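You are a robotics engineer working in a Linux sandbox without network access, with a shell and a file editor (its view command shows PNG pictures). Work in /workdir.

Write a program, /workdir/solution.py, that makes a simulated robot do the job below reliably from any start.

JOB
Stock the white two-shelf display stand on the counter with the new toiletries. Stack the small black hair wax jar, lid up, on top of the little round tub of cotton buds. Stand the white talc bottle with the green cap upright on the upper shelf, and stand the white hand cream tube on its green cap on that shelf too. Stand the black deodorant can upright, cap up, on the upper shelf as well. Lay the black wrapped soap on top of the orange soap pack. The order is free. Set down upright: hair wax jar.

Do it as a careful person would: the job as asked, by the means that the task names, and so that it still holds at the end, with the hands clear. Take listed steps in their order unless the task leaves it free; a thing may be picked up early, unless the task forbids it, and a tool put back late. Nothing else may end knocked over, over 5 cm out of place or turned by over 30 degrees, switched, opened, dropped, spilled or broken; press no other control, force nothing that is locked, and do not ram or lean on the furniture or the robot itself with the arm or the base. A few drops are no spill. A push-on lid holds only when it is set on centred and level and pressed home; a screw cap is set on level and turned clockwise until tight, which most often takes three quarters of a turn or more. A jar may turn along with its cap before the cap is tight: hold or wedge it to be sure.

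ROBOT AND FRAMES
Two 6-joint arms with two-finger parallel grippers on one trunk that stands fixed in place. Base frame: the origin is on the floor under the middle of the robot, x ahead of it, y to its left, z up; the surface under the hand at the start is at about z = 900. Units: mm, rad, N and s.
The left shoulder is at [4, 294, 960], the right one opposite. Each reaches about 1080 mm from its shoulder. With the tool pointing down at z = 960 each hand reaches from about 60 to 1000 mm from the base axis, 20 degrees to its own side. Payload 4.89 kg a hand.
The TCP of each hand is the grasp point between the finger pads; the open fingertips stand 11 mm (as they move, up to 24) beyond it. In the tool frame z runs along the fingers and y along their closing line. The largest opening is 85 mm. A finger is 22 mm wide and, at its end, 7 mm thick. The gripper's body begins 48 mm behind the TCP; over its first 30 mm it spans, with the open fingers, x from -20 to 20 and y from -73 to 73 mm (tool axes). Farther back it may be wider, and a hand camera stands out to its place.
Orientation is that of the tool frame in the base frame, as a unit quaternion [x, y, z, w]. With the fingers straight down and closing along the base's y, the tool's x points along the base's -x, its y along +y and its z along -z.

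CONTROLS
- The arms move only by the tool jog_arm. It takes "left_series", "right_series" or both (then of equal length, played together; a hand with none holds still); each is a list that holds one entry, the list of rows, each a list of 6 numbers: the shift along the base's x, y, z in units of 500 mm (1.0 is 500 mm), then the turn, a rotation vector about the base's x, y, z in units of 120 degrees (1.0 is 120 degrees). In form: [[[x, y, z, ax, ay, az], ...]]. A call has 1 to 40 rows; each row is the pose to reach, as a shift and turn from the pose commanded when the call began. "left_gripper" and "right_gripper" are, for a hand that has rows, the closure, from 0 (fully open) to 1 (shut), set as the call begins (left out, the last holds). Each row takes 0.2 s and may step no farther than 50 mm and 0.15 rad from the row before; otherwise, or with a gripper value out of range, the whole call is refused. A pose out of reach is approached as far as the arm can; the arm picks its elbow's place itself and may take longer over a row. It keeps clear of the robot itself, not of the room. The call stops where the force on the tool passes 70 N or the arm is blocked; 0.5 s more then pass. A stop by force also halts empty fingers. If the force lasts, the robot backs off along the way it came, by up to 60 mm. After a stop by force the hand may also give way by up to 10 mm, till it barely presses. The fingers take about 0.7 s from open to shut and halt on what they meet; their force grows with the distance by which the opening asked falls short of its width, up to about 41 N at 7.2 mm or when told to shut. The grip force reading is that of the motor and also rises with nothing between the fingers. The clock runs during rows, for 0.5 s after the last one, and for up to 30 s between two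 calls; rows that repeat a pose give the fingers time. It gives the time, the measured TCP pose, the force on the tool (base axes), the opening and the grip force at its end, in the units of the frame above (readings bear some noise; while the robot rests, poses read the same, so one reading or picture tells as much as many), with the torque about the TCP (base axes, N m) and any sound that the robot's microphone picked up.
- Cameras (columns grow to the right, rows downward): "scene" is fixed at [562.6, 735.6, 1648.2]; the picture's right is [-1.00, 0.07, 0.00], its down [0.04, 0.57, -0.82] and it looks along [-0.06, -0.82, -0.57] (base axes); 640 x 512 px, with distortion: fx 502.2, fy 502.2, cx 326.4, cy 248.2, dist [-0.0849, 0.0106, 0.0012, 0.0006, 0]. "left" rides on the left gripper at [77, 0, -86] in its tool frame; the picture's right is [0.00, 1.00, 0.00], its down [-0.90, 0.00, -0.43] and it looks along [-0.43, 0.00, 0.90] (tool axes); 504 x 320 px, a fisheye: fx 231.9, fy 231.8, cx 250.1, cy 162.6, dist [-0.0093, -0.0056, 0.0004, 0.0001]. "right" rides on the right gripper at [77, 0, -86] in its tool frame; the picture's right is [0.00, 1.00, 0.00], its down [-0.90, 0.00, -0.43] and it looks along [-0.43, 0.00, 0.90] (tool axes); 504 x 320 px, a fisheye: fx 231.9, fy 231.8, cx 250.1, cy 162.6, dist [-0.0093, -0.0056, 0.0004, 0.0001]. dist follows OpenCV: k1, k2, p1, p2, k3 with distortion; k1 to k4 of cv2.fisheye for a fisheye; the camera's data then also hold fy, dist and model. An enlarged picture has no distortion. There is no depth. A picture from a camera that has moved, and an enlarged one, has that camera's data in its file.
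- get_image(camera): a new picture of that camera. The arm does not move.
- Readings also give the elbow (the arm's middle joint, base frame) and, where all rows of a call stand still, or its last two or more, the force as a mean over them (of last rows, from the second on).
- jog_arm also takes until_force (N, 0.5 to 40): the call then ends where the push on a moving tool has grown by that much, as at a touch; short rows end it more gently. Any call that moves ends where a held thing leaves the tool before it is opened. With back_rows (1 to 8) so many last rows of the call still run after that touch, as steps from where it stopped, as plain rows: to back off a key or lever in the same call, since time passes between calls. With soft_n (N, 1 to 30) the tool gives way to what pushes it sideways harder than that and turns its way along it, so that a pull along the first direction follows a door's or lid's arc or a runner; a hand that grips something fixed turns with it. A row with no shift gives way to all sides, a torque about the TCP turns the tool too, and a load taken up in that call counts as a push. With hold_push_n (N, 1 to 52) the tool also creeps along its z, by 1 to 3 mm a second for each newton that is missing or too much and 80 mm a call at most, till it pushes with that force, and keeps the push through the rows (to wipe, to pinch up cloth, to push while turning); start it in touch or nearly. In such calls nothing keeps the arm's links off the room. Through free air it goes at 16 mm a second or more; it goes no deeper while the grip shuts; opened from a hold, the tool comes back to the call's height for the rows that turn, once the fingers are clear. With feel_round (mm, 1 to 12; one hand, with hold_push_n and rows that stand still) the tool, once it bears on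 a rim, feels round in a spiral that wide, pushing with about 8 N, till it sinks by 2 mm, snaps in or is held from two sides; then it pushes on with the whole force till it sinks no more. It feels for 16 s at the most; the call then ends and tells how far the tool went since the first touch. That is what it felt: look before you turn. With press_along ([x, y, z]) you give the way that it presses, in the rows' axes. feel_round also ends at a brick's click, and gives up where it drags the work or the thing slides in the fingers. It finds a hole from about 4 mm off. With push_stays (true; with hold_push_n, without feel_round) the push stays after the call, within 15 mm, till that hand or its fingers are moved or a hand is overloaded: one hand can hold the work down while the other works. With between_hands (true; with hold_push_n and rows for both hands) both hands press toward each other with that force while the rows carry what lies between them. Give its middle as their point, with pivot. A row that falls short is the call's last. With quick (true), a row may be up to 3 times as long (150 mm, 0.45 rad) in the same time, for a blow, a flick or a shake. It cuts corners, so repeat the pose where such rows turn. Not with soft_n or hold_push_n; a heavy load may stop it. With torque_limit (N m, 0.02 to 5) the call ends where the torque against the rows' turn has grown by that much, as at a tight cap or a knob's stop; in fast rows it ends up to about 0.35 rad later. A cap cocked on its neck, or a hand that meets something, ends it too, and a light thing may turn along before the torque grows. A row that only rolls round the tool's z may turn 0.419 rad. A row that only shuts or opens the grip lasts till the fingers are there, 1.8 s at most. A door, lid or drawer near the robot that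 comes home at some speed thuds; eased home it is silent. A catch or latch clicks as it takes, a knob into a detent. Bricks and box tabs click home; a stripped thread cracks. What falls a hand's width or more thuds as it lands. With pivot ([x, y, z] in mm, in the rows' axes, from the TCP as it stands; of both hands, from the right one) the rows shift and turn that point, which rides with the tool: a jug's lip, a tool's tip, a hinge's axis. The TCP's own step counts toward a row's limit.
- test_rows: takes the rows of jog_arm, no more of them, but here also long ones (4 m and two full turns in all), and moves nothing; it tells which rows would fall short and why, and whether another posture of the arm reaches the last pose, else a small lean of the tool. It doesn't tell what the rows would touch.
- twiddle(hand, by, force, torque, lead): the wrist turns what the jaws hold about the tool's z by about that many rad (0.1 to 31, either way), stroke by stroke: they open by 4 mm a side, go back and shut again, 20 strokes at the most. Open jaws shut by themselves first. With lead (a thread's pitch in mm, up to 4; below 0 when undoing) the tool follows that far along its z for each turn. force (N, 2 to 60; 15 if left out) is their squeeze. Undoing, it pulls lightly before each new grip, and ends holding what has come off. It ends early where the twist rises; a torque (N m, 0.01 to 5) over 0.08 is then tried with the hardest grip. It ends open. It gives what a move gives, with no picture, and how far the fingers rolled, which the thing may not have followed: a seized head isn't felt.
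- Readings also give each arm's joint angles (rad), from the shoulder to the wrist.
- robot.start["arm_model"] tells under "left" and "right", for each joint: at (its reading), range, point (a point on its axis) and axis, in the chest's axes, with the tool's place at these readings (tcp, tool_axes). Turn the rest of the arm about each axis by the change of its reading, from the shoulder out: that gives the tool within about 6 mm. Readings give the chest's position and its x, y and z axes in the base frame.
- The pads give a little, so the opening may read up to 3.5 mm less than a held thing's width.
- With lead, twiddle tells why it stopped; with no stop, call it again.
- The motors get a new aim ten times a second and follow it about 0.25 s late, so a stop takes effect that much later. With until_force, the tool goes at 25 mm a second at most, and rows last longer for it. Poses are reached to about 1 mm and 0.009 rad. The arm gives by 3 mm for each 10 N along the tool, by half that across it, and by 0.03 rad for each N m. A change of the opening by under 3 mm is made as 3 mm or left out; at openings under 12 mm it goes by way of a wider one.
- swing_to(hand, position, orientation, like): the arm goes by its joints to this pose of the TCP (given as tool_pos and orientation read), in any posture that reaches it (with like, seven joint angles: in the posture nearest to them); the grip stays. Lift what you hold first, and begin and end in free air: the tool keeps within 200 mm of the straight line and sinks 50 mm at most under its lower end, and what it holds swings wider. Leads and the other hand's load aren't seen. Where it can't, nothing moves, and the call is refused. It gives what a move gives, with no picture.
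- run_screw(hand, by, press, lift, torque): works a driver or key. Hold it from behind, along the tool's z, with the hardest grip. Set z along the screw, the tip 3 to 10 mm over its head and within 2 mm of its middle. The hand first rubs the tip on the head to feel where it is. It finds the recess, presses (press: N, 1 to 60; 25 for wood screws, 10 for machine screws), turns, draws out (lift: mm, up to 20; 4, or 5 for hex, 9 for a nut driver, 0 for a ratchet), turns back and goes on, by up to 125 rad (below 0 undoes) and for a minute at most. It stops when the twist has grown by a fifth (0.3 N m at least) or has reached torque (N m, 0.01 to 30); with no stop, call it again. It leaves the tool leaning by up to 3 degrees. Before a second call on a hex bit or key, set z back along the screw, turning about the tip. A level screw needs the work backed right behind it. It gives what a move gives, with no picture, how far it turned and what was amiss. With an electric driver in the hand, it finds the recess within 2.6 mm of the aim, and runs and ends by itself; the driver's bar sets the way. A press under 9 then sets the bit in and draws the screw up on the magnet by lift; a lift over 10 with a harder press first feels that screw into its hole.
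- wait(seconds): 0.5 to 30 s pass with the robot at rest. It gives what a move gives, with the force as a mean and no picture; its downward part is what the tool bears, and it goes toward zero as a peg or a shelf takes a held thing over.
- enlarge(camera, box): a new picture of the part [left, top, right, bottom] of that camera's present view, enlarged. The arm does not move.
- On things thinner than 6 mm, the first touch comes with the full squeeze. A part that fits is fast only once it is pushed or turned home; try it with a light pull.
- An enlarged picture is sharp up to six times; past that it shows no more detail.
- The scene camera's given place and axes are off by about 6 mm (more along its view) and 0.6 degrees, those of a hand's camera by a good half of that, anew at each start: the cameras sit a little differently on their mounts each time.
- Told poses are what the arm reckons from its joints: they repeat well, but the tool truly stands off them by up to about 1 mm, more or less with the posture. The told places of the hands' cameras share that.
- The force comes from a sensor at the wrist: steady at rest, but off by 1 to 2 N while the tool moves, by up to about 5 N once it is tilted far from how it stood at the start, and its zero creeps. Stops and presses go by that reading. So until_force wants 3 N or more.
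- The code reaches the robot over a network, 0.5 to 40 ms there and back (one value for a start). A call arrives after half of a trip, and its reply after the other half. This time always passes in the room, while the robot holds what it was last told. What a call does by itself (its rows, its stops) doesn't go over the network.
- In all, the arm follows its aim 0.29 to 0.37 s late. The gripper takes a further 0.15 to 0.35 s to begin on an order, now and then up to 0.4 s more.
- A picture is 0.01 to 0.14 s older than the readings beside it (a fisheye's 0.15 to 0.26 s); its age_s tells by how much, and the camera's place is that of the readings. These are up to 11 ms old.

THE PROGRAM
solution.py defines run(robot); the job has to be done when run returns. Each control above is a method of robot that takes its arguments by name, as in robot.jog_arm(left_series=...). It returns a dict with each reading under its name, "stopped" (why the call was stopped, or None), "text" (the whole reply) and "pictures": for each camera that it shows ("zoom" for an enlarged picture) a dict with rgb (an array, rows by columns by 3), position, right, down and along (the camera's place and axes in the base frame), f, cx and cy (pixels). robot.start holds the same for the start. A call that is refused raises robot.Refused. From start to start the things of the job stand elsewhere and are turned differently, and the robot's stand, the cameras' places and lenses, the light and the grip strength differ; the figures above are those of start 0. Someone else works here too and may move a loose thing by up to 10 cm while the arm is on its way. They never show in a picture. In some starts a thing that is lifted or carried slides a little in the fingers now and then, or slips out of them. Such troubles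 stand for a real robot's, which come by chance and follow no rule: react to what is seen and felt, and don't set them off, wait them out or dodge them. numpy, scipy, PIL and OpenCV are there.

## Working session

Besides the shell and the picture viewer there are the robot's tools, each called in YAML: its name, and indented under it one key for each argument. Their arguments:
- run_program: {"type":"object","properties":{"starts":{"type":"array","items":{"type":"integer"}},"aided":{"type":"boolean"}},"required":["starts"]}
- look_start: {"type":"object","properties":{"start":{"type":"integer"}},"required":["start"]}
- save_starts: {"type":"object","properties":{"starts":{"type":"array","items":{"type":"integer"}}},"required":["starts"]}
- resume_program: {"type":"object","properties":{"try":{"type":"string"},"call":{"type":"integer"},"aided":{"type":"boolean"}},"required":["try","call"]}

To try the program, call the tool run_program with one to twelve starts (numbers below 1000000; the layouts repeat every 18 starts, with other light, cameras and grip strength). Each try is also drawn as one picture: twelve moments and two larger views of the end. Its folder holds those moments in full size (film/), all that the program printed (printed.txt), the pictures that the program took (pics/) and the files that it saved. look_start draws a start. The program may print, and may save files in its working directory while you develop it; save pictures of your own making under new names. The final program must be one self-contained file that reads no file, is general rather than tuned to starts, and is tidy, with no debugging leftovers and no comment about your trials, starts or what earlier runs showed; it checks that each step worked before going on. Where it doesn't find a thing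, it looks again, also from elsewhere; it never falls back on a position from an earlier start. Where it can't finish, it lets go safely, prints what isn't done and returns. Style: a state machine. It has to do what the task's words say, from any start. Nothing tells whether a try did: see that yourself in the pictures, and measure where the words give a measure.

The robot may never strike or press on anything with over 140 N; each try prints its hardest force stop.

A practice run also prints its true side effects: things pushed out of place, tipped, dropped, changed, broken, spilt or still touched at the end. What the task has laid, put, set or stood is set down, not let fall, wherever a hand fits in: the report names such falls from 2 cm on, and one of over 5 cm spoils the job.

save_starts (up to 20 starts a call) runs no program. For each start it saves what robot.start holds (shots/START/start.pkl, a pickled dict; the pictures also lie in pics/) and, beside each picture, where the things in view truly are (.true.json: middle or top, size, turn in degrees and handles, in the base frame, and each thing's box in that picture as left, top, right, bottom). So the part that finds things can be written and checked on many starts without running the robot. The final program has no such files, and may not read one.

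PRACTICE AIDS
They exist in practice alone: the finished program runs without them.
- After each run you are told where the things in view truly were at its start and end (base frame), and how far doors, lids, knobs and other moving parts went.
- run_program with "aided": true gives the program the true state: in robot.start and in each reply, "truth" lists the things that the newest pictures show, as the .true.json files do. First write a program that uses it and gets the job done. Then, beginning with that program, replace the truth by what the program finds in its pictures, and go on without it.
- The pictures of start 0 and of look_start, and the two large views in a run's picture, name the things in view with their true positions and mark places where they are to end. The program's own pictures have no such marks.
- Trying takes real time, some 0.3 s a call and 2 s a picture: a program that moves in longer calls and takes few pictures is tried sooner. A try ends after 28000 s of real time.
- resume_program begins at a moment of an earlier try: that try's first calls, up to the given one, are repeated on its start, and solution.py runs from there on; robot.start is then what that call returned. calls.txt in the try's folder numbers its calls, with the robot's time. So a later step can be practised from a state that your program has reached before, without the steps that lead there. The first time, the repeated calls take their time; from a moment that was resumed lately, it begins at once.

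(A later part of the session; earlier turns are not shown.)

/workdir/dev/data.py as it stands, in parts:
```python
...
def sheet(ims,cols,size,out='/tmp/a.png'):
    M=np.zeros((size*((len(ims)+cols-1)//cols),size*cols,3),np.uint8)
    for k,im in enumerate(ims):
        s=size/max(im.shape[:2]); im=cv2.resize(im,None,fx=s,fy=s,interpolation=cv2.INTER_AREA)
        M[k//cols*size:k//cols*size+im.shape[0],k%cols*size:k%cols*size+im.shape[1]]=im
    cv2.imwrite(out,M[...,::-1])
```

View /workdir/runs/008_start54/film.png

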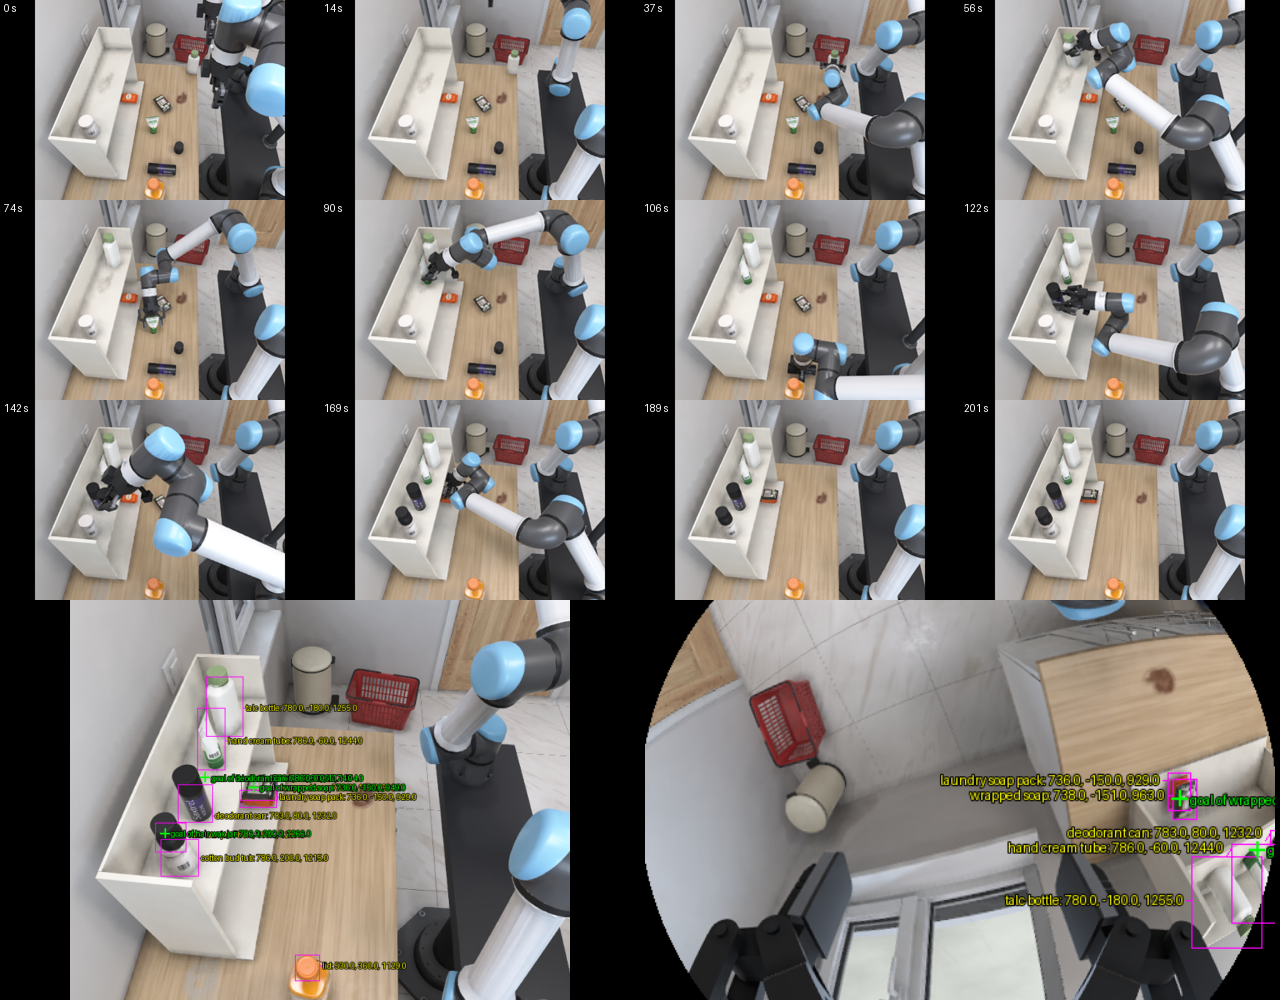

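run_program:
  starts: [56,57,58,59,60,61,62,63,64,65,66,67]
  aided: true

```text
start 56: the program ran to its end; ended at 211 s after 101 calls; force stops 0; side effects: none; picture: runs/009_start56/film.png
truly, at the start (base frame, mm): hair wax jar middle [438.0, 180.0, 928.0], turned 90.0 degrees; cotton bud tub middle [786.0, 250.0, 1215.0], turned 90.0 degrees; talc bottle middle [489.0, -323.0, 981.0], turned -123.0 degrees; upper display shelf top [786.0, 50.0, 1174.0], turned 0.0 degrees; hand cream tube middle [614.0, 93.0, 970.0], turned -62.0 degrees; deodorant can middle [506.0, 290.0, 924.0], turned 90.0 degrees; wrapped soap middle [431.0, -6.0, 917.0], turned -48.0 degrees; laundry soap pack middle [736.0, -100.0, 929.0], turned 90.0 degrees; lid middle [530.0, 410.0, 1129.0], turned -100.0 degrees; talc cap middle [489.0, -323.0, 1055.0], turned -123.0 degrees
truly, at the end (base frame, mm): hair wax jar middle [786.0, 249.0, 1287.0], turned 74.0 degrees; cotton bud tub middle [786.0, 250.0, 1215.0], turned 90.0 degrees; talc bottle middle [776.0, -129.0, 1255.0], turned -18.0 degrees; upper display shelf top [786.0, 50.0, 1174.0], turned 0.0 degrees; hand cream tube middle [781.0, -10.0, 1244.0], turned -90.0 degrees; deodorant can middle [782.0, 131.0, 1232.0], turned 90.0 degrees; wrapped soap middle [736.0, -98.0, 963.0], turned -90.0 degrees; laundry soap pack middle [736.0, -100.0, 929.0], turned 90.0 degrees; lid middle [530.0, 410.0, 1129.0], turned -100.0 degrees
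truly, parts that move: light switch rocker turns from -7 (shut) to 7 (open) degrees: 7 at the start, 7 to 7 on the way, 7 at the end; top drawer unit drawer slides from 0 (shut) to 475 (open) mm: 0 at the start, 0 to 0 on the way, 0 at the end; second drawer unit drawer slides from 0 (shut) to 475 (open) mm: 0 at the start, 0 to 0 on the way, 0 at the end; left stock cupboard door turns from 0 (shut) to 108 (open) degrees: 0 at the start, 0 to 0 on the way, 0 at the end

start 57: the program ran to its end; ended at 235 s after 120 calls; force stops 0; side effects: none; picture: runs/009_start57/film.png
truly, at the start (base frame, mm): hair wax jar middle [488.0, 130.0, 928.0], turned 90.0 degrees; cotton bud tub middle [836.0, 200.0, 1215.0], turned 90.0 degrees; talc bottle middle [454.0, -131.0, 981.0], turned 84.0 degrees; upper display shelf top [836.0, 0.0, 1174.0], turned 0.0 degrees; hand cream tube middle [541.0, 55.0, 970.0], turned -81.0 degrees; deodorant can middle [556.0, 240.0, 924.0], turned 90.0 degrees; wrapped soap middle [577.0, -108.0, 917.0], turned -87.0 degrees; laundry soap pack middle [786.0, -150.0, 929.0], turned 90.0 degrees; talc cap middle [454.0, -131.0, 1055.0], turned 84.0 degrees; lid middle [580.0, 360.0, 1129.0], turned -100.0 degrees
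truly, at the end (base frame, mm): hair wax jar middle [836.0, 202.0, 1287.0], turned 105.0 degrees; cotton bud tub middle [835.0, 200.0, 1215.0], turned 90.0 degrees; talc bottle middle [829.0, -178.0, 1255.0], turned -4.0 degrees; upper display shelf top [836.0, 0.0, 1174.0], turned 0.0 degrees; hand cream tube middle [836.0, -59.0, 1244.0], turned -97.0 degrees; deodorant can middle [837.0, 80.0, 1232.0], turned 94.0 degrees; wrapped soap middle [787.0, -149.0, 963.0], turned -89.0 degrees; laundry soap pack middle [786.0, -150.0, 929.0], turned 90.0 degrees
truly, parts that move: light switch rocker turns from -7 (shut) to 7 (open) degrees: 7 at the start, 7 to 7 on the way, 7 at the end; top drawer unit drawer slides from 0 (shut) to 475 (open) mm: 0 at the start, 0 to 0 on the way, 0 at the end; second drawer unit drawer slides from 0 (shut) to 475 (open) mm: 0 at the start, 0 to 0 on the way, 0 at the end
Setback: the talc bottle did not come to rest where it should
Setback: no route for the right hand

start 58: the program ran to its end; ended at 316 s after 170 calls; force stops 0; side effects: none; picture: runs/009_start58/film.png
truly, at the start (base frame, mm): hair wax jar middle [488.0, 130.0, 928.0], turned 90.0 degrees; cotton bud tub middle [836.0, 200.0, 1215.0], turned 90.0 degrees; talc bottle middle [633.0, -402.0, 981.0], turned 159.0 degrees; upper display shelf top [836.0, 0.0, 1174.0], turned 0.0 degrees; hand cream tube middle [494.0, -147.0, 970.0], turned -165.0 degrees; deodorant can middle [556.0, 240.0, 924.0], turned 90.0 degrees; wrapped soap middle [557.0, -262.0, 917.0], turned -8.0 degrees; laundry soap pack middle [786.0, -150.0, 929.0], turned 90.0 degrees; lid middle [580.0, 360.0, 1129.0], turned -100.0 degrees
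truly, at the end (base frame, mm): hair wax jar middle [837.0, 200.0, 1287.0], turned 105.0 degrees; cotton bud tub middle [836.0, 200.0, 1215.0], turned 90.0 degrees; talc bottle middle [830.0, -180.0, 1255.0], turned -175.0 degrees; upper display shelf top [836.0, 0.0, 1174.0], turned 0.0 degrees; hand cream tube middle [834.0, -60.0, 1244.0], turned -91.0 degrees; deodorant can middle [835.0, 80.0, 1232.0], turned 96.0 degrees; wrapped soap middle [787.0, -150.0, 963.0], turned 90.0 degrees; laundry soap pack middle [786.0, -150.0, 929.0], turned 90.0 degrees
truly, parts that move: light switch rocker turns from -7 (shut) to 7 (open) degrees: 7 at the start, 7 to 7 on the way, 7 at the end; top drawer unit drawer slides from 0 (shut) to 475 (open) mm: 0 at the start, 0 to 0 on the way, 0 at the end; second drawer unit drawer slides from 0 (shut) to 475 (open) mm: 0 at the start, 0 to 0 on the way, 0 at the end; right stock cupboard door turns from 0 (shut) to 108 (open) degrees: 0 at the start, 0 to 0 on the way, 0 at the end
Setback: stopped in row 8 (left hand): the held thing left the tool; the commanded pose is now the measured one
Setback: stopped in row 8 (left hand): the held thing left the tool; the commanded pose is now the measured one

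start 59: the program ran to its end; ended at 291 s after 150 calls; force stops 0; side effects: none; picture: runs/009_start59/film.png
truly, at the start (base frame, mm): hair wax jar middle [438.0, 130.0, 928.0], turned 90.0 degrees; cotton bud tub middle [786.0, 200.0, 1215.0], turned 90.0 degrees; talc bottle middle [471.0, -21.0, 981.0], turned 38.0 degrees; upper display shelf top [786.0, 0.0, 1174.0], turned 0.0 degrees; hand cream tube middle [538.0, 77.0, 970.0], turned 135.0 degrees; deodorant can middle [506.0, 240.0, 924.0], turned 90.0 degrees; wrapped soap middle [474.0, -208.0, 917.0], turned 177.0 degrees; laundry soap pack middle [736.0, -150.0, 929.0], turned 90.0 degrees; lid middle [530.0, 360.0, 1129.0], turned -100.0 degrees; talc cap middle [471.0, -21.0, 1055.0], turned 38.0 degrees
truly, at the end (base frame, mm): hair wax jar middle [787.0, 201.0, 1287.0], turned 89.0 degrees; cotton bud tub middle [786.0, 200.0, 1215.0], turned 90.0 degrees; talc bottle middle [778.0, -181.0, 1255.0], turned 1.0 degrees; upper display shelf top [786.0, 0.0, 1174.0], turned 0.0 degrees; hand cream tube middle [783.0, -61.0, 1244.0], turned 91.0 degrees; deodorant can middle [781.0, 79.0, 1232.0], turned 80.0 degrees; wrapped soap middle [738.0, -151.0, 963.0], turned -90.0 degrees; laundry soap pack middle [736.0, -150.0, 929.0], turned 90.0 degrees; lid middle [530.0, 360.0, 1129.0], turned -100.0 degrees
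truly, parts that move: top drawer unit drawer slides from 0 (shut) to 475 (open) mm: 0 at the start, 0 to 0 on the way, 0 at the end; light switch rocker turns from -7 (shut) to 7 (open) degrees: 7 at the start, 7 to 7 on the way, 7 at the end; second drawer unit drawer slides from 0 (shut) to 475 (open) mm: 0 at the start, 0 to 0 on the way, 0 at the end; right stock cupboard door turns from 0 (shut) to 108 (open) degrees: 0 at the start, 0 to 0 on the way, 0 at the end; left stock cupboard door turns from 0 (shut) to 108 (open) degrees: 0 at the start, 0 to 0 on the way, 0 at the end
Setback: stopped in row 11 (left hand): the held thing left the tool; the commanded pose is now the measured one

start 60: the program ran to its end; ended at 1383 s after 748 calls; force stops 0; side effects: none; picture: runs/009_start60/film.png
truly, at the start (base frame, mm): hair wax jar middle [488.0, 130.0, 928.0], turned 90.0 degrees; cotton bud tub middle [836.0, 200.0, 1215.0], turned 90.0 degrees; talc bottle middle [449.0, -5.0, 981.0], turned -82.0 degrees; upper display shelf top [836.0, 0.0, 1174.0], turned 0.0 degrees; hand cream tube middle [592.0, 137.0, 970.0], turned 130.0 degrees; deodorant can middle [556.0, 240.0, 924.0], turned 90.0 degrees; wrapped soap middle [594.0, -70.0, 917.0], turned -33.0 degrees; laundry soap pack middle [786.0, -150.0, 929.0], turned 90.0 degrees; talc cap middle [449.0, -5.0, 1055.0], turned -82.0 degrees; lid middle [580.0, 360.0, 1129.0], turned -100.0 degrees
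truly, at the end (base frame, mm): hair wax jar middle [836.0, 199.0, 1287.0], turned 38.0 degrees; cotton bud tub middle [836.0, 200.0, 1215.0], turned 90.0 degrees; talc bottle middle [827.0, -182.0, 1255.0], turned -178.0 degrees; upper display shelf top [836.0, 0.0, 1174.0], turned 0.0 degrees; hand cream tube middle [836.0, -64.0, 1244.0], turned 96.0 degrees; deodorant can middle [834.0, 78.0, 1232.0], turned 94.0 degrees; wrapped soap middle [802.0, -151.0, 963.0], turned -91.0 degrees; laundry soap pack middle [786.0, -150.0, 929.0], turned 90.0 degrees
truly, parts that move: top drawer unit drawer slides from 0 (shut) to 475 (open) mm: 0 at the start, 0 to 0 on the way, 0 at the end; light switch rocker turns from -7 (shut) to 7 (open) degrees: 7 at the start, 7 to 7 on the way, 7 at the end; second drawer unit drawer slides from 0 (shut) to 475 (open) mm: 0 at the start, 0 to 0 on the way, 0 at the end; left stock cupboard door turns from 0 (shut) to 108 (open) degrees: 0 at the start, 0 to 0 on the way, 0 at the end
Setback: the cotton bud tub is not where it was
Setback: the hair wax jar did not come to rest where it should
Setback: no route for the right hand
Setback: no route for the right hand
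Setback: no route for the right hand
Setback: no route for the right hand
Setback: no route for the right hand
Setback: no route for the right hand
Setback: no route for the right hand
Setback: no route for the right hand
Setback: no route for the right hand
Setback: no route for the right hand
Setback: no route f

start 61: the program ran to its end; ended at 329 s after 171 calls; force stops 0; side effects: none; picture: runs/009_start61/film.png
truly, at the start (base frame, mm): hair wax jar middle [438.0, 180.0, 928.0], turned 90.0 degrees; cotton bud tub middle [786.0, 250.0, 1215.0], turned 90.0 degrees; talc bottle middle [541.0, -330.0, 981.0], turned -88.0 degrees; upper display shelf top [786.0, 50.0, 1174.0], turned 0.0 degrees; hand cream tube middle [382.0, 64.0, 970.0], turned 133.0 degrees; deodorant can middle [506.0, 290.0, 924.0], turned 90.0 degrees; wrapped soap middle [426.0, -87.0, 917.0], turned -78.0 degrees; laundry soap pack middle [736.0, -100.0, 929.0], turned 90.0 degrees; lid middle [530.0, 410.0, 1129.0], turned -100.0 degrees
truly, at the end (base frame, mm): hair wax jar middle [784.0, 250.0, 1287.0], turned 75.0 degrees; cotton bud tub middle [786.0, 250.0, 1215.0], turned 90.0 degrees; talc bottle middle [779.0, -128.0, 1255.0], turned -4.0 degrees; upper display shelf top [786.0, 50.0, 1174.0], turned 0.0 degrees; hand cream tube middle [784.0, -7.0, 1244.0], turned 85.0 degrees; deodorant can middle [785.0, 131.0, 1232.0], turned 93.0 degrees; wrapped soap middle [736.0, -99.0, 963.0], turned -89.0 degrees; laundry soap pack middle [736.0, -100.0, 929.0], turned 90.0 degrees; lid middle [530.0, 410.0, 1129.0], turned -100.0 degrees
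truly, parts that move: light switch rocker turns from -7 (shut) to 7 (open) degrees: 7 at the start, 7 to 7 on the way, 7 at the end; top drawer unit drawer slides from 0 (shut) to 475 (open) mm: 0 at the start, 0 to 0 on the way, 0 at the end; left stock cupboard door turns from 0 (shut) to 108 (open) degrees: 0 at the start, 0 to 0 on the way, 0 at the end; second drawer unit drawer slides from 0 (shut) to 475 (open) mm: 0 at the start, 0 to 0 on the way, 0 at the end
Setback: stopped in row 5 (right hand): the held thing left the tool; the commanded pose is now the measured one
Setback: stopped in row 4 (left hand): the held thing left the tool; the commanded pose is now the measured one

start 62: the program ran to its end; ended at 204 s after 100 calls; force stops 0; side effects: none; picture: runs/009_start62/film.png
truly, at the start (base frame, mm): hair wax jar middle [488.0, 130.0, 928.0], turned 90.0 degrees; cotton bud tub middle [836.0, 200.0, 1215.0], turned 90.0 degrees; talc bottle middle [653.0, -97.0, 981.0], turned -50.0 degrees; upper display shelf top [836.0, 0.0, 1174.0], turned 0.0 degrees; hand cream tube middle [414.0, 52.0, 970.0], turned -128.0 degrees; deodorant can middle [556.0, 240.0, 924.0], turned 90.0 degrees; wrapped soap middle [433.0, -231.0, 917.0], turned 15.0 degrees; laundry soap pack middle [786.0, -150.0, 929.0], turned 90.0 degrees; lid middle [580.0, 360.0, 1129.0], turned -100.0 degrees
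truly, at the end (base frame, mm): hair wax jar middle [835.0, 199.0, 1287.0], turned 104.0 degrees; cotton bud tub middle [836.0, 200.0, 1215.0], turned 90.0 degrees; talc bottle middle [827.0, -181.0, 1255.0], turned -80.0 degrees; upper display shelf top [836.0, 0.0, 1174.0], turned 0.0 degrees; hand cream tube middle [830.0, -61.0, 1244.0], turned 91.0 degrees; deodorant can middle [829.0, 80.0, 1232.0], turned 95.0 degrees; wrapped soap middle [790.0, -151.0, 963.0], turned 90.0 degrees; laundry soap pack middle [786.0, -150.0, 929.0], turned 90.0 degrees
truly, parts that move: light switch rocker turns from -7 (shut) to 7 (open) degrees: 7 at the start, 7 to 7 on the way, 7 at the end; top drawer unit drawer slides from 0 (shut) to 475 (open) mm: 0 at the start, 0 to 0 on the way, 0 at the end; left stock cupboard door turns from 0 (shut) to 108 (open) degrees: 0 at the start, 0 to 0 on the way, 0 at the end; second drawer unit drawer slides from 0 (shut) to 475 (open) mm: 0 at the start, 0 to 0 on the way, 0 at the end; right stock cupboard door turns from 0 (shut) to 108 (open) degrees: 0 at the start, 0 to 0 on the way, 0 at the end

start 63: the program ran to its end; ended at 100 s after 85 calls; force stops 0; side effects: none; picture: runs/009_start63/film.png
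truly, at the start (base frame, mm): hair wax jar middle [488.0, 230.0, 928.0], turned 90.0 degrees; cotton bud tub middle [836.0, 300.0, 1215.0], turned 90.0 degrees; talc bottle middle [557.0, -329.0, 981.0], turned -2.0 degrees; upper display shelf top [836.0, 100.0, 1174.0], turned 0.0 degrees; hand cream tube middle [547.0, 216.0, 970.0], turned -94.0 degrees; deodorant can middle [556.0, 340.0, 924.0], turned 90.0 degrees; wrapped soap middle [470.0, -90.0, 917.0], turned -169.0 degrees; laundry soap pack middle [786.0, -50.0, 929.0], turned 90.0 degrees; lid middle [580.0, 460.0, 1129.0], turned -100.0 degrees; talc cap middle [557.0, -329.0, 1055.0], turned -2.0 degrees
truly, at the end (base frame, mm): hair wax jar middle [488.0, 230.0, 928.0], turned 90.0 degrees; cotton bud tub middle [836.0, 300.0, 1215.0], turned 90.0 degrees; talc bottle middle [557.0, -329.0, 981.0], turned -2.0 degrees; upper display shelf top [836.0, 100.0, 1174.0], turned 0.0 degrees; hand cream tube middle [547.0, 216.0, 970.0], turned -94.0 degrees; deodorant can middle [556.0, 340.0, 924.0], turned 90.0 degrees; wrapped soap middle [470.0, -90.0, 917.0], turned -169.0 degrees; laundry soap pack middle [786.0, -50.0, 929.0], turned 90.0 degrees; lid middle [580.0, 460.0, 1129.0], turned -100.0 degrees
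Setback: no route for the right hand
Setback: no route for the right hand
Setback: no route for the right hand
Setback: no route for the right hand
Setback: no route for the right hand
Setback: no route for the right hand
Setback: no route for the right hand
Setback: no route for the right hand
Setback: no route for the right hand
Setback: no route for the right hand
Setback: no route for the right hand
Setback: no route for the right hand
Setback: no route for the right hand
Setback: no route f

start 64: the program ran to its end; ended at 101 s after 85 calls; force stops 0; side effects: none; picture: runs/009_start64/film.png
truly, at the start (base frame, mm): hair wax jar middle [538.0, 180.0, 928.0], turned 90.0 degrees; cotton bud tub middle [886.0, 250.0, 1215.0], turned 90.0 degrees; talc bottle middle [466.0, -190.0, 981.0], turned -3.0 degrees; upper display shelf top [886.0, 50.0, 1174.0], turned 0.0 degrees; hand cream tube middle [610.0, 89.0, 970.0], turned 90.0 degrees; deodorant can middle [606.0, 290.0, 924.0], turned 90.0 degrees; wrapped soap middle [596.0, -221.0, 917.0], turned 9.0 degrees; laundry soap pack middle [836.0, -100.0, 929.0], turned 90.0 degrees; talc cap middle [466.0, -190.0, 1055.0], turned -3.0 degrees
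truly, at the end (base frame, mm): hair wax jar middle [538.0, 180.0, 928.0], turned 90.0 degrees; cotton bud tub middle [886.0, 250.0, 1215.0], turned 90.0 degrees; talc bottle middle [466.0, -190.0, 981.0], turned -3.0 degrees; upper display shelf top [886.0, 50.0, 1174.0], turned 0.0 degrees; hand cream tube middle [610.0, 89.0, 970.0], turned 90.0 degrees; deodorant can middle [606.0, 290.0, 924.0], turned 90.0 degrees; wrapped soap middle [596.0, -221.0, 917.0], turned 9.0 degrees; laundry soap pack middle [836.0, -100.0, 929.0], turned 90.0 degrees
Setback: no route for the right hand
Setback: no route for the right hand
Setback: no route for the right hand
Setback: no route for the right hand
Setback: no route for the right hand
Setback: no route for the right hand
Setback: no route for the right hand
Setback: no route for the right hand
Setback: no route for the right hand
Setback: no route for the right hand
Setback: no route for the right hand
Setback: no route for the right hand
Setback: no route for the right hand
Setback: no route f

start 65: the program ran to its end; ended at 100 s after 85 calls; force stops 0; side effects: none; picture: runs/009_start65/film.png
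truly, at the start (base frame, mm): hair wax jar middle [538.0, 180.0, 928.0], turned 90.0 degrees; cotton bud tub middle [886.0, 250.0, 1215.0], turned 90.0 degrees; talc bottle middle [675.0, -304.0, 981.0], turned -51.0 degrees; upper display shelf top [886.0, 50.0, 1174.0], turned 0.0 degrees; hand cream tube middle [507.0, 27.0, 970.0], turned -6.0 degrees; deodorant can middle [606.0, 290.0, 924.0], turned 90.0 degrees; wrapped soap middle [653.0, 128.0, 917.0], turned 13.0 degrees; laundry soap pack middle [836.0, -100.0, 929.0], turned 90.0 degrees
truly, at the end (base frame, mm): hair wax jar middle [538.0, 180.0, 928.0], turned 90.0 degrees; cotton bud tub middle [886.0, 250.0, 1215.0], turned 90.0 degrees; talc bottle middle [675.0, -304.0, 981.0], turned -51.0 degrees; upper display shelf top [886.0, 50.0, 1174.0], turned 0.0 degrees; hand cream tube middle [507.0, 27.0, 970.0], turned -6.0 degrees; deodorant can middle [606.0, 290.0, 924.0], turned 90.0 degrees; wrapped soap middle [653.0, 128.0, 917.0], turned 13.0 degrees; laundry soap pack middle [836.0, -100.0, 929.0], turned 90.0 degrees
Setback: no route for the right hand
Setback: no route for the right hand
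Setback: no route for the right hand
Setback: no route for the right hand
Setback: no route for the right hand
Setback: no route for the right hand
Setback: no route for the right hand
Setback: no route for the right hand
Setback: no route for the right hand
Setback: no route for the right hand
Setback: no route for the right hand
Setback: no route for the right hand
Setback: no route for the right hand
Setback: no route f

start 66: the program ran to its end; ended at 213 s after 101 calls; force stops 0; side effects: none; picture: runs/009_start66/film.png
truly, at the start (base frame, mm): hair wax jar middle [438.0, 130.0, 928.0], turned 90.0 degrees; cotton bud tub middle [786.0, 200.0, 1215.0], turned 90.0 degrees; talc bottle middle [496.0, -299.0, 981.0], turned 57.0 degrees; upper display shelf top [786.0, 0.0, 1174.0], turned 0.0 degrees; hand cream tube middle [361.0, 184.0, 970.0], turned 0.0 degrees; deodorant can middle [506.0, 240.0, 924.0], turned 90.0 degrees; wrapped soap middle [548.0, -45.0, 917.0], turned -24.0 degrees; laundry soap pack middle [736.0, -150.0, 929.0], turned 90.0 degrees; lid middle [530.0, 360.0, 1129.0], turned -100.0 degrees; talc cap middle [496.0, -299.0, 1055.0], turned 57.0 degrees
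truly, at the end (base frame, mm): hair wax jar middle [786.0, 200.0, 1287.0], turned 90.0 degrees; cotton bud tub middle [786.0, 200.0, 1215.0], turned 90.0 degrees; talc bottle middle [780.0, -159.0, 1255.0], turned 154.0 degrees; upper display shelf top [786.0, 0.0, 1174.0], turned 0.0 degrees; hand cream tube middle [784.0, -61.0, 1244.0], turned -121.0 degrees; deodorant can middle [782.0, 80.0, 1232.0], turned 91.0 degrees; wrapped soap middle [737.0, -150.0, 963.0], turned -91.0 degrees; laundry soap pack middle [736.0, -150.0, 929.0], turned 90.0 degrees; lid middle [530.0, 360.0, 1129.0], turned -100.0 degrees
truly, parts that move: light switch rocker turns from -7 (shut) to 7 (open) degrees: 7 at the start, 7 to 7 on the way, 7 at the end; top drawer unit drawer slides from 0 (shut) to 475 (open) mm: 0 at the start, 0 to 0 on the way, 0 at the end; second drawer unit drawer slides from 0 (shut) to 475 (open) mm: 0 at the start, 0 to 0 on the way, 0 at the end; left stock cupboard door turns from 0 (shut) to 108 (open) degrees: 0 at the start, 0 to 0 on the way, 0 at the end

start 67: the program ran to its end; ended at 243 s after 124 calls; force stops 0; side effects: none; picture: runs/009_start67/film.png
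truly, at the start (base frame, mm): hair wax jar middle [488.0, 130.0, 928.0], turned 90.0 degrees; cotton bud tub middle [836.0, 200.0, 1215.0], turned 90.0 degrees; talc bottle middle [482.0, -60.0, 981.0], turned 8.0 degrees; upper display shelf top [836.0, 0.0, 1174.0], turned 0.0 degrees; hand cream tube middle [662.0, 128.0, 970.0], turned -36.0 degrees; deodorant can middle [556.0, 240.0, 924.0], turned 90.0 degrees; wrapped soap middle [505.0, 20.0, 917.0], turned -90.0 degrees; laundry soap pack middle [786.0, -150.0, 929.0], turned 90.0 degrees; talc cap middle [482.0, -60.0, 1055.0], turned 8.0 degrees; lid middle [580.0, 360.0, 1129.0], turned -100.0 degrees
truly, at the end (base frame, mm): hair wax jar middle [836.0, 200.0, 1287.0], turned 105.0 degrees; cotton bud tub middle [836.0, 200.0, 1215.0], turned 90.0 degrees; talc bottle middle [827.0, -184.0, 1255.0], turned -4.0 degrees; upper display shelf top [836.0, 0.0, 1174.0], turned 0.0 degrees; hand cream tube middle [832.0, -65.0, 1244.0], turned 58.0 degrees; deodorant can middle [834.0, 78.0, 1232.0], turned 93.0 degrees; wrapped soap middle [787.0, -152.0, 963.0], turned -90.0 degrees; laundry soap pack middle [786.0, -150.0, 929.0], turned 90.0 degrees
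truly, parts that move: light switch rocker turns from -7 (shut) to 7 (open) degrees: 7 at the start, 7 to 7 on the way, 7 at the end; top drawer unit drawer slides from 0 (shut) to 475 (open) mm: 0 at the start, 0 to 0 on the way, 0 at the end; left stock cupboard door turns from 0 (shut) to 108 (open) degrees: 0 at the start, 0 to 0 on the way, 0 at the end; second drawer unit drawer slides from 0 (shut) to 475 (open) mm: 0 at the start, 0 to 0 on the way, 0 at the end
Setback: stopped in row 23 (right hand): the held thing left the tool; the commanded pose is now the measured one
```

```bash
cd /workdir; head -24 runs/009_start63/log.txt | cut -c1-170; echo; grep -n -B8 -A14 'did not come' runs/009_start57/log.txt | cut -c1-170; echo;  grep -n -B8 -A34 'not where it was' runs/009_start60/log.txt | cut -c1-170
```

```text
[0 t=0] find_stand  left gap 85.1 at [ 334.  196. 1399.]
[8 t=4] survey  right gap 85.1 at [ 520. -130. 1399.]
Setback: no route for the right hand
[11 t=10] recover  right gap 85.1 at [ 520. -130. 1400.]
[11 t=10] back_off  right gap 85.1 at [ 520. -130. 1400.]
[12 t=12] survey  right gap 85.1 at [ 520. -130. 1400.]
Setback: no route for the right hand
[14 t=13] recover  right gap 85.1 at [ 521. -131. 1400.]
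[14 t=13] back_off  right gap 85.1 at [ 521. -131. 1400.]
[15 t=16] survey  right gap 85.1 at [ 521. -131. 1400.]
Setback: no route for the right hand
[17 t=17] recover  right gap 85.1 at [ 520. -130. 1400.]
[17 t=17] back_off  right gap 85.1 at [ 520. -130. 1400.]
[18 t=19] survey  right gap 85.1 at [ 520. -130. 1399.]
Setback: no route for the right hand
[20 t=20] recover  right gap 85.1 at [ 520. -130. 1400.]
[20 t=20] back_off  right gap 85.1 at [ 520. -130. 1400.]
[21 t=22] survey  right gap 85.1 at [ 520. -130. 1400.]
Setback: no route for the right hand
[23 t=24] recover  right gap 85.1 at [ 521. -130. 1400.]
[23 t=24] back_off  right gap 85.1 at [ 521. -130. 1400.]
[24 t=26] survey  right gap 85.1 at [ 521. -130. 1400.]
Setback: no route for the right hand
[26 t=27] recover  right gap 85.1 at [ 519. -131. 1400.]

15-[22 t=25] approach talc bottle left gap 85.3 at [ 520.  390. 1400.]
16-[24 t=38] aim talc bottle right gap 79.2 at [ 455. -214. 1045.]
17-     see talc bottle c0.83 s0.71 d3.8 a1 [ 454. -127.  983.] lean0 yaw90 | true [454.0, -131.0, 981.0] t0 y84.0
18-[25 t=38] reach talc bottle right gap 79.2 at [ 455. -214. 1045.]
19-     see talc bottle c0.70 s0.70 d0.9 a0 [ 454. -126.  983.] lean0 yaw90 | true [454.0, -131.0, 981.0] t0 y84.0
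20-[27 t=41] grasp talc bottle right gap 79.2 at [ 454. -134. 1000.]
21-[29 t=46] carry talc bottle right gap 45.2 at [ 454. -134. 1030.]
22-[31 t=54] set_down talc bottle right gap 45.2 at [ 826. -180. 1307.]
23:Setback: the talc bottle did not come to rest where it should
24-[34 t=57] recover talc bottle right gap 45.2 at [ 827. -179. 1307.]
25-[35 t=59] carry talc bottle ASIDE right gap 45.2 at [ 827. -179. 1307.]
26-Setback: no route for the right hand
27-[35 t=59] recover talc bottle ASIDE right gap 45.2 at [ 827. -179. 1307.]
28-[36 t=64] put_down_here talc bottle ASIDE right gap 45.2 at [ 827. -179. 1307.]
29-[37 t=65] back_off talc bottle ASIDE right gap 45.2 at [ 827. -179. 1307.]
30-[39 t=70] survey talc bottle ASIDE right gap 78.9 at [ 807. -179. 1429.]
31-     kept? hair wax jar c0.88 s0.93 =0.82 d0.0 [490. 132. 929.] lean0 yaw0 | true [488.0, 130.0, 928.0] t0 y90.0
32-     kept? cotton bud tub c0.98 s0.65 =0.64 d0.7 [ 837.  199. 1216.] lean0 yaw0 | true [836.0, 200.0, 1215.0] t0 y90.0
33-     kept? wrapped soap c0.88 s0.77 =0.68 d6.4 [ 585. -107.  917.] lean0 yaw6 | true [583.0, -108.0, 917.0] t0 y-84.0
34-     kept? orange soap pack c0.98 s0.85 =0.84 d0.0 [ 786. -150.  929.] lean0 yaw0 | true [786.0, -150.0, 929.0] t0 y90.0
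35-     kept? hand cream tube c0.89 s0.78 =0.69 d0.7 [542.  56. 970.] lean0 yaw98 | true [541.0, 55.0, 970.0] t0 y-81.0
36-     kept? deodorant can c0.89 s0.87 =0.77 d0.7 [565. 241. 924.] lean90 yaw-0 | true [556.0, 240.0, 924.0] t90 y90.0
37-     kept? soda can c0.87 s0.68 =0.59 d1.3 [545. 460. 961.] lean0 yaw0

57-[61 t=128] approach hair wax jar left gap 80.7 at [ 714.   79. 1232.]
58-[62 t=132] aim hair wax jar left gap 80.7 at [ 431.  144. 1001.]
59-     see hair wax jar c0.91 s0.76 d0.9 a0 [490. 130. 929.] lean0 yaw0 | true [488.0, 130.0, 928.0] t0 y90.0
60-[63 t=132] reach hair wax jar left gap 80.7 at [ 431.  144. 1001.]
61-     see hair wax jar c0.83 s0.63 d0.9 a0 [490. 130. 929.] lean0 yaw0 | true [488.0, 130.0, 928.0] t0 y90.0
62-[65 t=135] grasp hair wax jar left gap 80.7 at [488. 131. 932.]
63-[67 t=140] check_base hair wax jar left gap 41.7 at [488. 131. 962.]
64-     see cotton bud tub c0.67 s0.44 d4.2 a0 [ 838.  200. 1216.] lean0 yaw0 | true [836.0, 200.0, 1215.0] t0 y90.0
65:Setback: the cotton bud tub is not where it was
66-[69 t=145] recover hair wax jar left gap 41.7 at [ 732.  197. 1401.]
67-[70 t=146] carry hair wax jar ASIDE left gap 41.7 at [ 732.  197. 1401.]
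68-[72 t=154] set_down hair wax jar ASIDE left gap 41.7 at [484. 162. 961.]
69-Setback: the hair wax jar did not come to rest where it should
70-[75 t=157] recover hair wax jar ASIDE left gap 41.7 at [484. 161. 961.]
71-[76 t=159] put_down_here hair wax jar ASIDE left gap 41.7 at [484. 161. 961.]
72-[77 t=160] back_off hair wax jar ASIDE left gap 41.7 at [484. 161. 961.]
73-[79 t=165] survey hair wax jar ASIDE left gap 79.2 at [ 479.  176. 1090.]
74-     kept? wrapped soap c0.91 s0.82 =0.74 d0.7 [594. -73. 917.] lean0 yaw56 | true [594.0, -70.0, 917.0] t0 y-33.0
75-     kept? orange soap pack c0.99 s0.87 =0.86 d0.0 [ 785. -153.  929.] lean0 yaw-1 | true [786.0, -150.0, 929.0] t0 y90.0
76-     kept? hand cream tube c0.82 s0.76 =0.62 d4.3 [ 838.  -65. 1244.] lean0 yaw97 | true [836.0, -64.0, 1244.0] t0 y96.0
77-     kept? talc bottle c0.91 s0.79 =0.72 d2.9 [ 829. -183. 1257.] lean0 yaw-3 | true [827.0, -182.0, 1255.0] t0 y-178.0
78-     kept? deodorant can c0.95 s0.92 =0.87 d2.3 [ 835.   76. 1238.] lean0 yaw-0 | true [834.0, 78.0, 1232.0] t0 y94.0
79-     kept? soda can c0.83 s0.73 =0.61 d0.9 [542. 457. 961.] lean0 yaw0
80-     kept? juice bottle c0.94 s0.72 =0.68 d0.9 [ 582.  360. 1018.] lean0 yaw-10
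81-     found cotton bud tub c0.99 s0.60 =0.60 [ 835.  197. 1216.] lean0 yaw0 | true [836.0, 200.0, 1215.0] t0 y90.0
82-     found hair wax jar c0.94 s0.94 =0.88 [486. 159. 929.] lean0 yaw0 | true [485.0, 160.0, 928.0] t0 y24.0
83-     stand [823.3  -1.7] -0.1 errors {'left': [-2.0, -0.5, 3.0], 'right': [-3.2, 0.0, -0.2]} cpu 3.3
84-[92 t=184] choose hair wax jar ASIDE right gap 85.0 at [ 520. -390. 1400.]
85-     -> hair wax jar left tilt 40 h 32 w 47 tool lean 40 cpu 1.0
86-[92 t=184] approach hair wax jar right gap 85.0 at [ 520. -390. 1400.]
87-[94 t=195] aim hair wax jar left gap 79.2 at [ 428.  175. 1001.]
88-     see hair wax jar c0.87 s0.77 d0.7 a0 [486. 160. 929.] lean0 yaw0 | true [485.0, 160.0, 928.0] t0 y24.0
89-[95 t=195] reach hair wax jar left gap 79.2 at [ 428.  175. 1001.]
90-     see hair wax jar c0.83 s0.61 d0.0 a0 [486. 160. 929.] lean0 yaw0 | true [485.0, 160.0, 928.0] t0 y24.0
91-[97 t=198] grasp hair wax jar left gap 79.2 at [484. 160. 932.]
92-[99 t=202] check_base hair wax jar left gap 46.0 at [484. 160. 962.]
93-     see cotton bud tub c0.99 s0.69 d3.8 a0 [ 838.  200. 1216.] lean0 yaw0 | true [836.0, 200.0, 1215.0] t0 y90.0
94-[101 t=207] carry hair wax jar left gap 46.0 at [ 733.  198. 1401.]
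95-[102 t=209] set_down hair wax jar left gap 46.0 at [ 836.  200. 1319.]
96-     touch 0.8
97-[103 t=214] release hair wax jar left gap 46.0 at [ 836.  200. 1292.]
98-[105 t=219] verify hair wax jar left gap 79.2 at [ 765.  201. 1375.]
99-     see hair wax jar c0.84 s0.78 d1.8 a0 [ 839.  200. 1288.] lean0 yaw15 | true [836.0, 199.0, 1287.0] t0 y38.0
```

```bash
cd /workdir; sed -n 25,45p runs/009_start57/calls.txt | cut -c1-330; grep -n 'stop:' runs/009_start57/log.txt | head; echo; sed -n 62,80p runs/009_start60/calls.txt | cut -c1-330; sed -n 100,135p runs/009_start60/log.txt | cut -c1-170
```

```text
25 38.4 s enlarge
26 40.8 s jog_arm
27 40.8 s enlarge
28 43.6 s jog_arm
29 45.7 s jog_arm
30 51.3 s jog_arm
31 53.8 s jog_arm
32 54.9 s jog_arm
33 56.1 s jog_arm
34 57.4 s jog_arm
35 58.6 s wait
36 64.2 s wait
37 65.3 s jog_arm
38 67.6 s jog_arm
39 70.3 s jog_arm
40 73.2 s jog_arm
41 73.2 s enlarge
42 74.9 s jog_arm
43 74.9 s enlarge
44 77.3 s jog_arm
45 77.3 s enlarge

62 132.4 s jog_arm
63 132.4 s enlarge
64 134.8 s jog_arm
65 134.9 s enlarge
66 137.7 s jog_arm
67 140.0 s jog_arm
68 145.0 s jog_arm
69 145.0 s enlarge
70 146.3 s wait
71 151.3 s jog_arm
72 153.8 s jog_arm
73 154.9 s jog_arm
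74 156.1 s jog_arm
75 157.4 s jog_arm
76 158.7 s wait
77 159.8 s jog_arm
78 162.4 s jog_arm
79 165.1 s jog_arm
80 168.7 s jog_arm
[106 t=219] choose hair wax jar left gap 79.2 at [ 765.  201. 1375.]
     -> wrapped soap right tilt 32 h 26 w 64 tool lean 32 cpu 0.2
[106 t=219] approach wrapped soap left gap 79.2 at [ 765.  201. 1375.]
[108 t=228] aim wrapped soap right gap 85.0 at [ 567. -114. 1002.]
     see wrapped soap c0.83 s0.59 d11.7 a0 [587. -82. 917.] lean0 yaw56 | true [594.0, -70.0, 917.0] t0 y-33.0
[109 t=228] choose wrapped soap right gap 85.0 at [ 567. -114. 1002.]
     -> wrapped soap right tilt 32 h 26 w 64 tool lean 32 cpu 0.2
[109 t=228] approach wrapped soap right gap 85.0 at [ 567. -114. 1002.]
[110 t=230] aim wrapped soap right gap 85.0 at [ 560. -123. 1002.]
     see wrapped soap c0.79 s0.61 d1.3 a0 [586. -82. 917.] lean0 yaw56 | true [594.0, -70.0, 917.0] t0 y-33.0
[111 t=230] reach wrapped soap right gap 85.0 at [ 560. -123. 1002.]
     see wrapped soap c0.84 s0.66 d16.5 a0 [594. -68. 917.] lean0 yaw56 | true [594.0, -70.0, 917.0] t0 y-33.0
[114 t=235] aim wrapped soap right gap 85.0 at [ 558. -123. 1002.]
     see wrapped soap c0.83 s0.63 d0.7 a0 [586. -82. 917.] lean0 yaw56 | true [594.0, -70.0, 917.0] t0 y-33.0
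[115 t=235] reach wrapped soap right gap 85.0 at [ 558. -123. 1002.]
     see wrapped soap c0.83 s0.65 d17.6 a0 [595. -67. 917.] lean0 yaw56 | true [594.0, -70.0, 917.0] t0 y-33.0
[117 t=237] grasp wrapped soap right gap 85.0 at [585. -84. 926.]
[119 t=242] check_base wrapped soap right gap 64.0 at [585. -84. 956.]
     see orange soap pack c0.82 s0.82 d3.4 a0 [ 787. -150.  929.] lean0 yaw-1 | true [786.0, -150.0, 929.0] t0 y90.0
[121 t=245] carry wrapped soap right gap 64.0 at [ 683. -152. 1082.]
[122 t=247] set_down wrapped soap right gap 64.0 at [ 785. -150.  999.]
     touch 0.3
[123 t=252] release wrapped soap right gap 64.0 at [ 785. -150.  972.]
[125 t=257] verify wrapped soap right gap 85.0 at [ 727. -150. 1066.]
     see wrapped soap c0.80 s0.68 d16.7 a1 [ 804. -151.  963.] lean0 yaw-2 | true [802.0, -151.0, 963.0] t0 y-91.0
[126 t=257] survey wrapped soap right gap 85.0 at [ 727. -150. 1066.]
     kept? hair wax jar c0.91 s0.89 =0.81 d2.9 [ 838.  197. 1288.] lean0 yaw15 | true [836.0, 199.0, 1287.0] t0 y38.0
     kept? orange soap pack c0.63 s0.44 =0.28 d18.0 [ 805. -151.  929.] lean0 yaw3 | true [786.0, -150.0, 929.0] t0 y90.0
     kept? hand cream tube c0.82 s0.76 =0.63 d3.7 [ 838.  -65. 1244.] lean0 yaw95 | true [836.0, -64.0, 1244.0] t0 y96.0
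     kept? talc bottle c0.91 s0.79 =0.71 d3.4 [ 828. -183. 1257.] lean0 yaw-3 | true [827.0, -182.0, 1255.0] t0 y-178.0
     kept? deodorant can c0.95 s0.91 =0.87 d2.3 [ 835.   76. 1238.] lean0 yaw-0 | true [834.0, 78.0, 1232.0] t0 y94.0
     kept? soda can c0.84 s0.70 =0.59 d0.7 [542. 457. 961.] lean0 yaw0
     kept? juice bottle c0.95 s0.71 =0.68 d0.7 [ 582.  359. 1018.] lean0 yaw-10
     found orange soap pack c0.68 s0.36 =0.25 [ 734. -171.  929.] lean0 yaw88 | true [786.0, -150.0, 929.0] t0 y90.0
     found wrapped soap c0.87 s0.49 =0.43 [ 823. -153.  929.] lean0 yaw-2 | true [802.0, -151.0, 963.0] t0 y-91.0
     stand [823.3  -1.7] -0.1 errors {'left': [-2.0, -0.5, 3.0], 'right': [-3.2, 0.0, -0.2]} cpu 3.1
```

```bash
cd /workdir; cat dev/data.py; cat dev/vdata.py | head -40; python3 - <<'E'
import pickle,sys
sys.path[:0]=['/workdir','/workdir/dev']
import numpy as np
from data import sheet
R=pickle.load(open('runs/009_start60/rec.pkl','rb'))
ims=[]
for r in R:
    if r['call'] in (65,69,101,109,113,126):
        print(r['call'],r['tag'],r['kind'],r['tools']['left'][:3,3].round(0),r['truth'].get('hair wax jar'))
        ims.append(r['raw'][1]['rgb'])
sheet(ims,3,420)
E
```

```text
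import sys,pickle,glob; sys.path[:0]=['/workdir','/workdir/dev']
import numpy as np,cv2
def recs(pat='00[45]_*'):
    for f in sorted(glob.glob(f'/workdir/runs/{pat}/rec.pkl')): yield f.split('/')[-2],pickle.load(open(f,'rb'))
def sheet(ims,cols,size,out='/tmp/a.png'):
    M=np.zeros((size*((len(ims)+cols-1)//cols),size*cols,3),np.uint8)
    for k,im in enumerate(ims):
        s=size/max(im.shape[:2]); im=cv2.resize(im,None,fx=s,fy=s,interpolation=cv2.INTER_AREA)
        M[k//cols*size:k//cols*size+im.shape[0],k%cols*size:k%cols*size+im.shape[1]]=im
    cv2.imwrite(out,M[...,::-1])
from data import *
from prog import *
from aided import true_pose,NAMES
START=pickle.load(open('/workdir/shots/0/start.pkl','rb')); ARMS={h:Arm(START,h) for h in HANDS}
def mkview(x,cast=None):
    cam,pic=x['raw'][:2]; robot=[]
    for h in HANDS: robot+=hand_boxes(x['tools'][h],x['gaps'][h])+ARMS[h].obstacles(x['tools'][h])[:None if h!=cam else 0]
    v=View(pic,robot,x['tools'][cam][:3,:3]@cast[cam][1] if cast else 0); v.cam=cam; v.rgb=pic['rgb']; v.tag=x['tag']
    if cast is not None: v.colours=colour_classes(v.tones,cast[cam][0])
    return v
def casts(r):
    out={}
    for x in (r[1],r[2]):
        h=x['raw'][0]; es=[]
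        for y in r[:8]:
            if y['raw'][0]==h:
                v=View(y['raw'][1]); t=y['tools'][h]
                if v.lookup(apply(t,np.array([[0,46,0],[0,-46,0.]])))[2].all(): es.append(mount_error(v,t,y['gaps'][h])[0])
        out[h]=(mkview(x).cast(),np.mean(es,0) if es else np.zeros(3))
    return out
def world_of(T):
    W=World(); x,y,_=T['upper display shelf']['top']; W.stand=frame((x-16,y,900))
    W.things[JUICE]=frame((x-256,y+360,900))@turn('z',-100); W.things[SODA]=frame((x-296,y+445,900))
    for k in NAMES:
        p=true_pose(T,k)
        if p is not None: W.things[k]=p
    return W
PAL=np.array([(0,0,0),(120,120,120),(255,255,255),(200,160,110),(255,120,0),(0,130,0),(130,255,130),(160,0,255),(255,0,0)],np.uint8)
CN='BLACK GREY WHITE WOOD ORANGE GREEN PALE_GREEN PURPLE'.split()
65 reach hair wax jar [488. 131. 932.] {'name': 'hair wax jar', 'centre': [488.0, 130.0, 928.0], 'size': [47.0, 47.0, 56.0], 'yaw': 90.0, 'tilt': 0, 'foot_top_z': [900.0, 956.0]}
69 check_base hair wax jar [ 732.  197. 1401.] {'name': 'hair wax jar', 'centre': [733.0, 197.0, 1368.0], 'size': [47.0, 47.0, 56.0], 'yaw': 99.0, 'tilt': 2, 'foot_top_z': [1339.0, 1398.0]}
101 check_base hair wax jar [ 733.  198. 1401.] {'name': 'hair wax jar', 'centre': [734.0, 197.0, 1397.0], 'size': [47.0, 47.0, 56.0], 'yaw': 39.0, 'tilt': 0, 'foot_top_z': [1368.0, 1425.0]}
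109 aim wrapped soap [ 300.  620. 1380.] {'name': 'hair wax jar', 'centre': [836.0, 199.0, 1287.0], 'size': [47.0, 47.0, 56.0], 'yaw': 38.0, 'tilt': 0, 'foot_top_z': [1259.0, 1315.0]}
113 reach wrapped soap [ 300.  620. 1380.] {'name': 'hair wax jar', 'centre': [836.0, 199.0, 1287.0], 'size': [47.0, 47.0, 56.0], 'yaw': 38.0, 'tilt': 0, 'foot_top_z': [1259.0, 1315.0]}
126 verify wrapped soap [ 300.  620. 1380.] {'name': 'hair wax jar', 'centre': [836.0, 199.0, 1287.0], 'size': [47.0, 47.0, 56.0], 'yaw': 38.0, 'tilt': 0, 'foot_top_z': [1259.0, 1315.0]}
```

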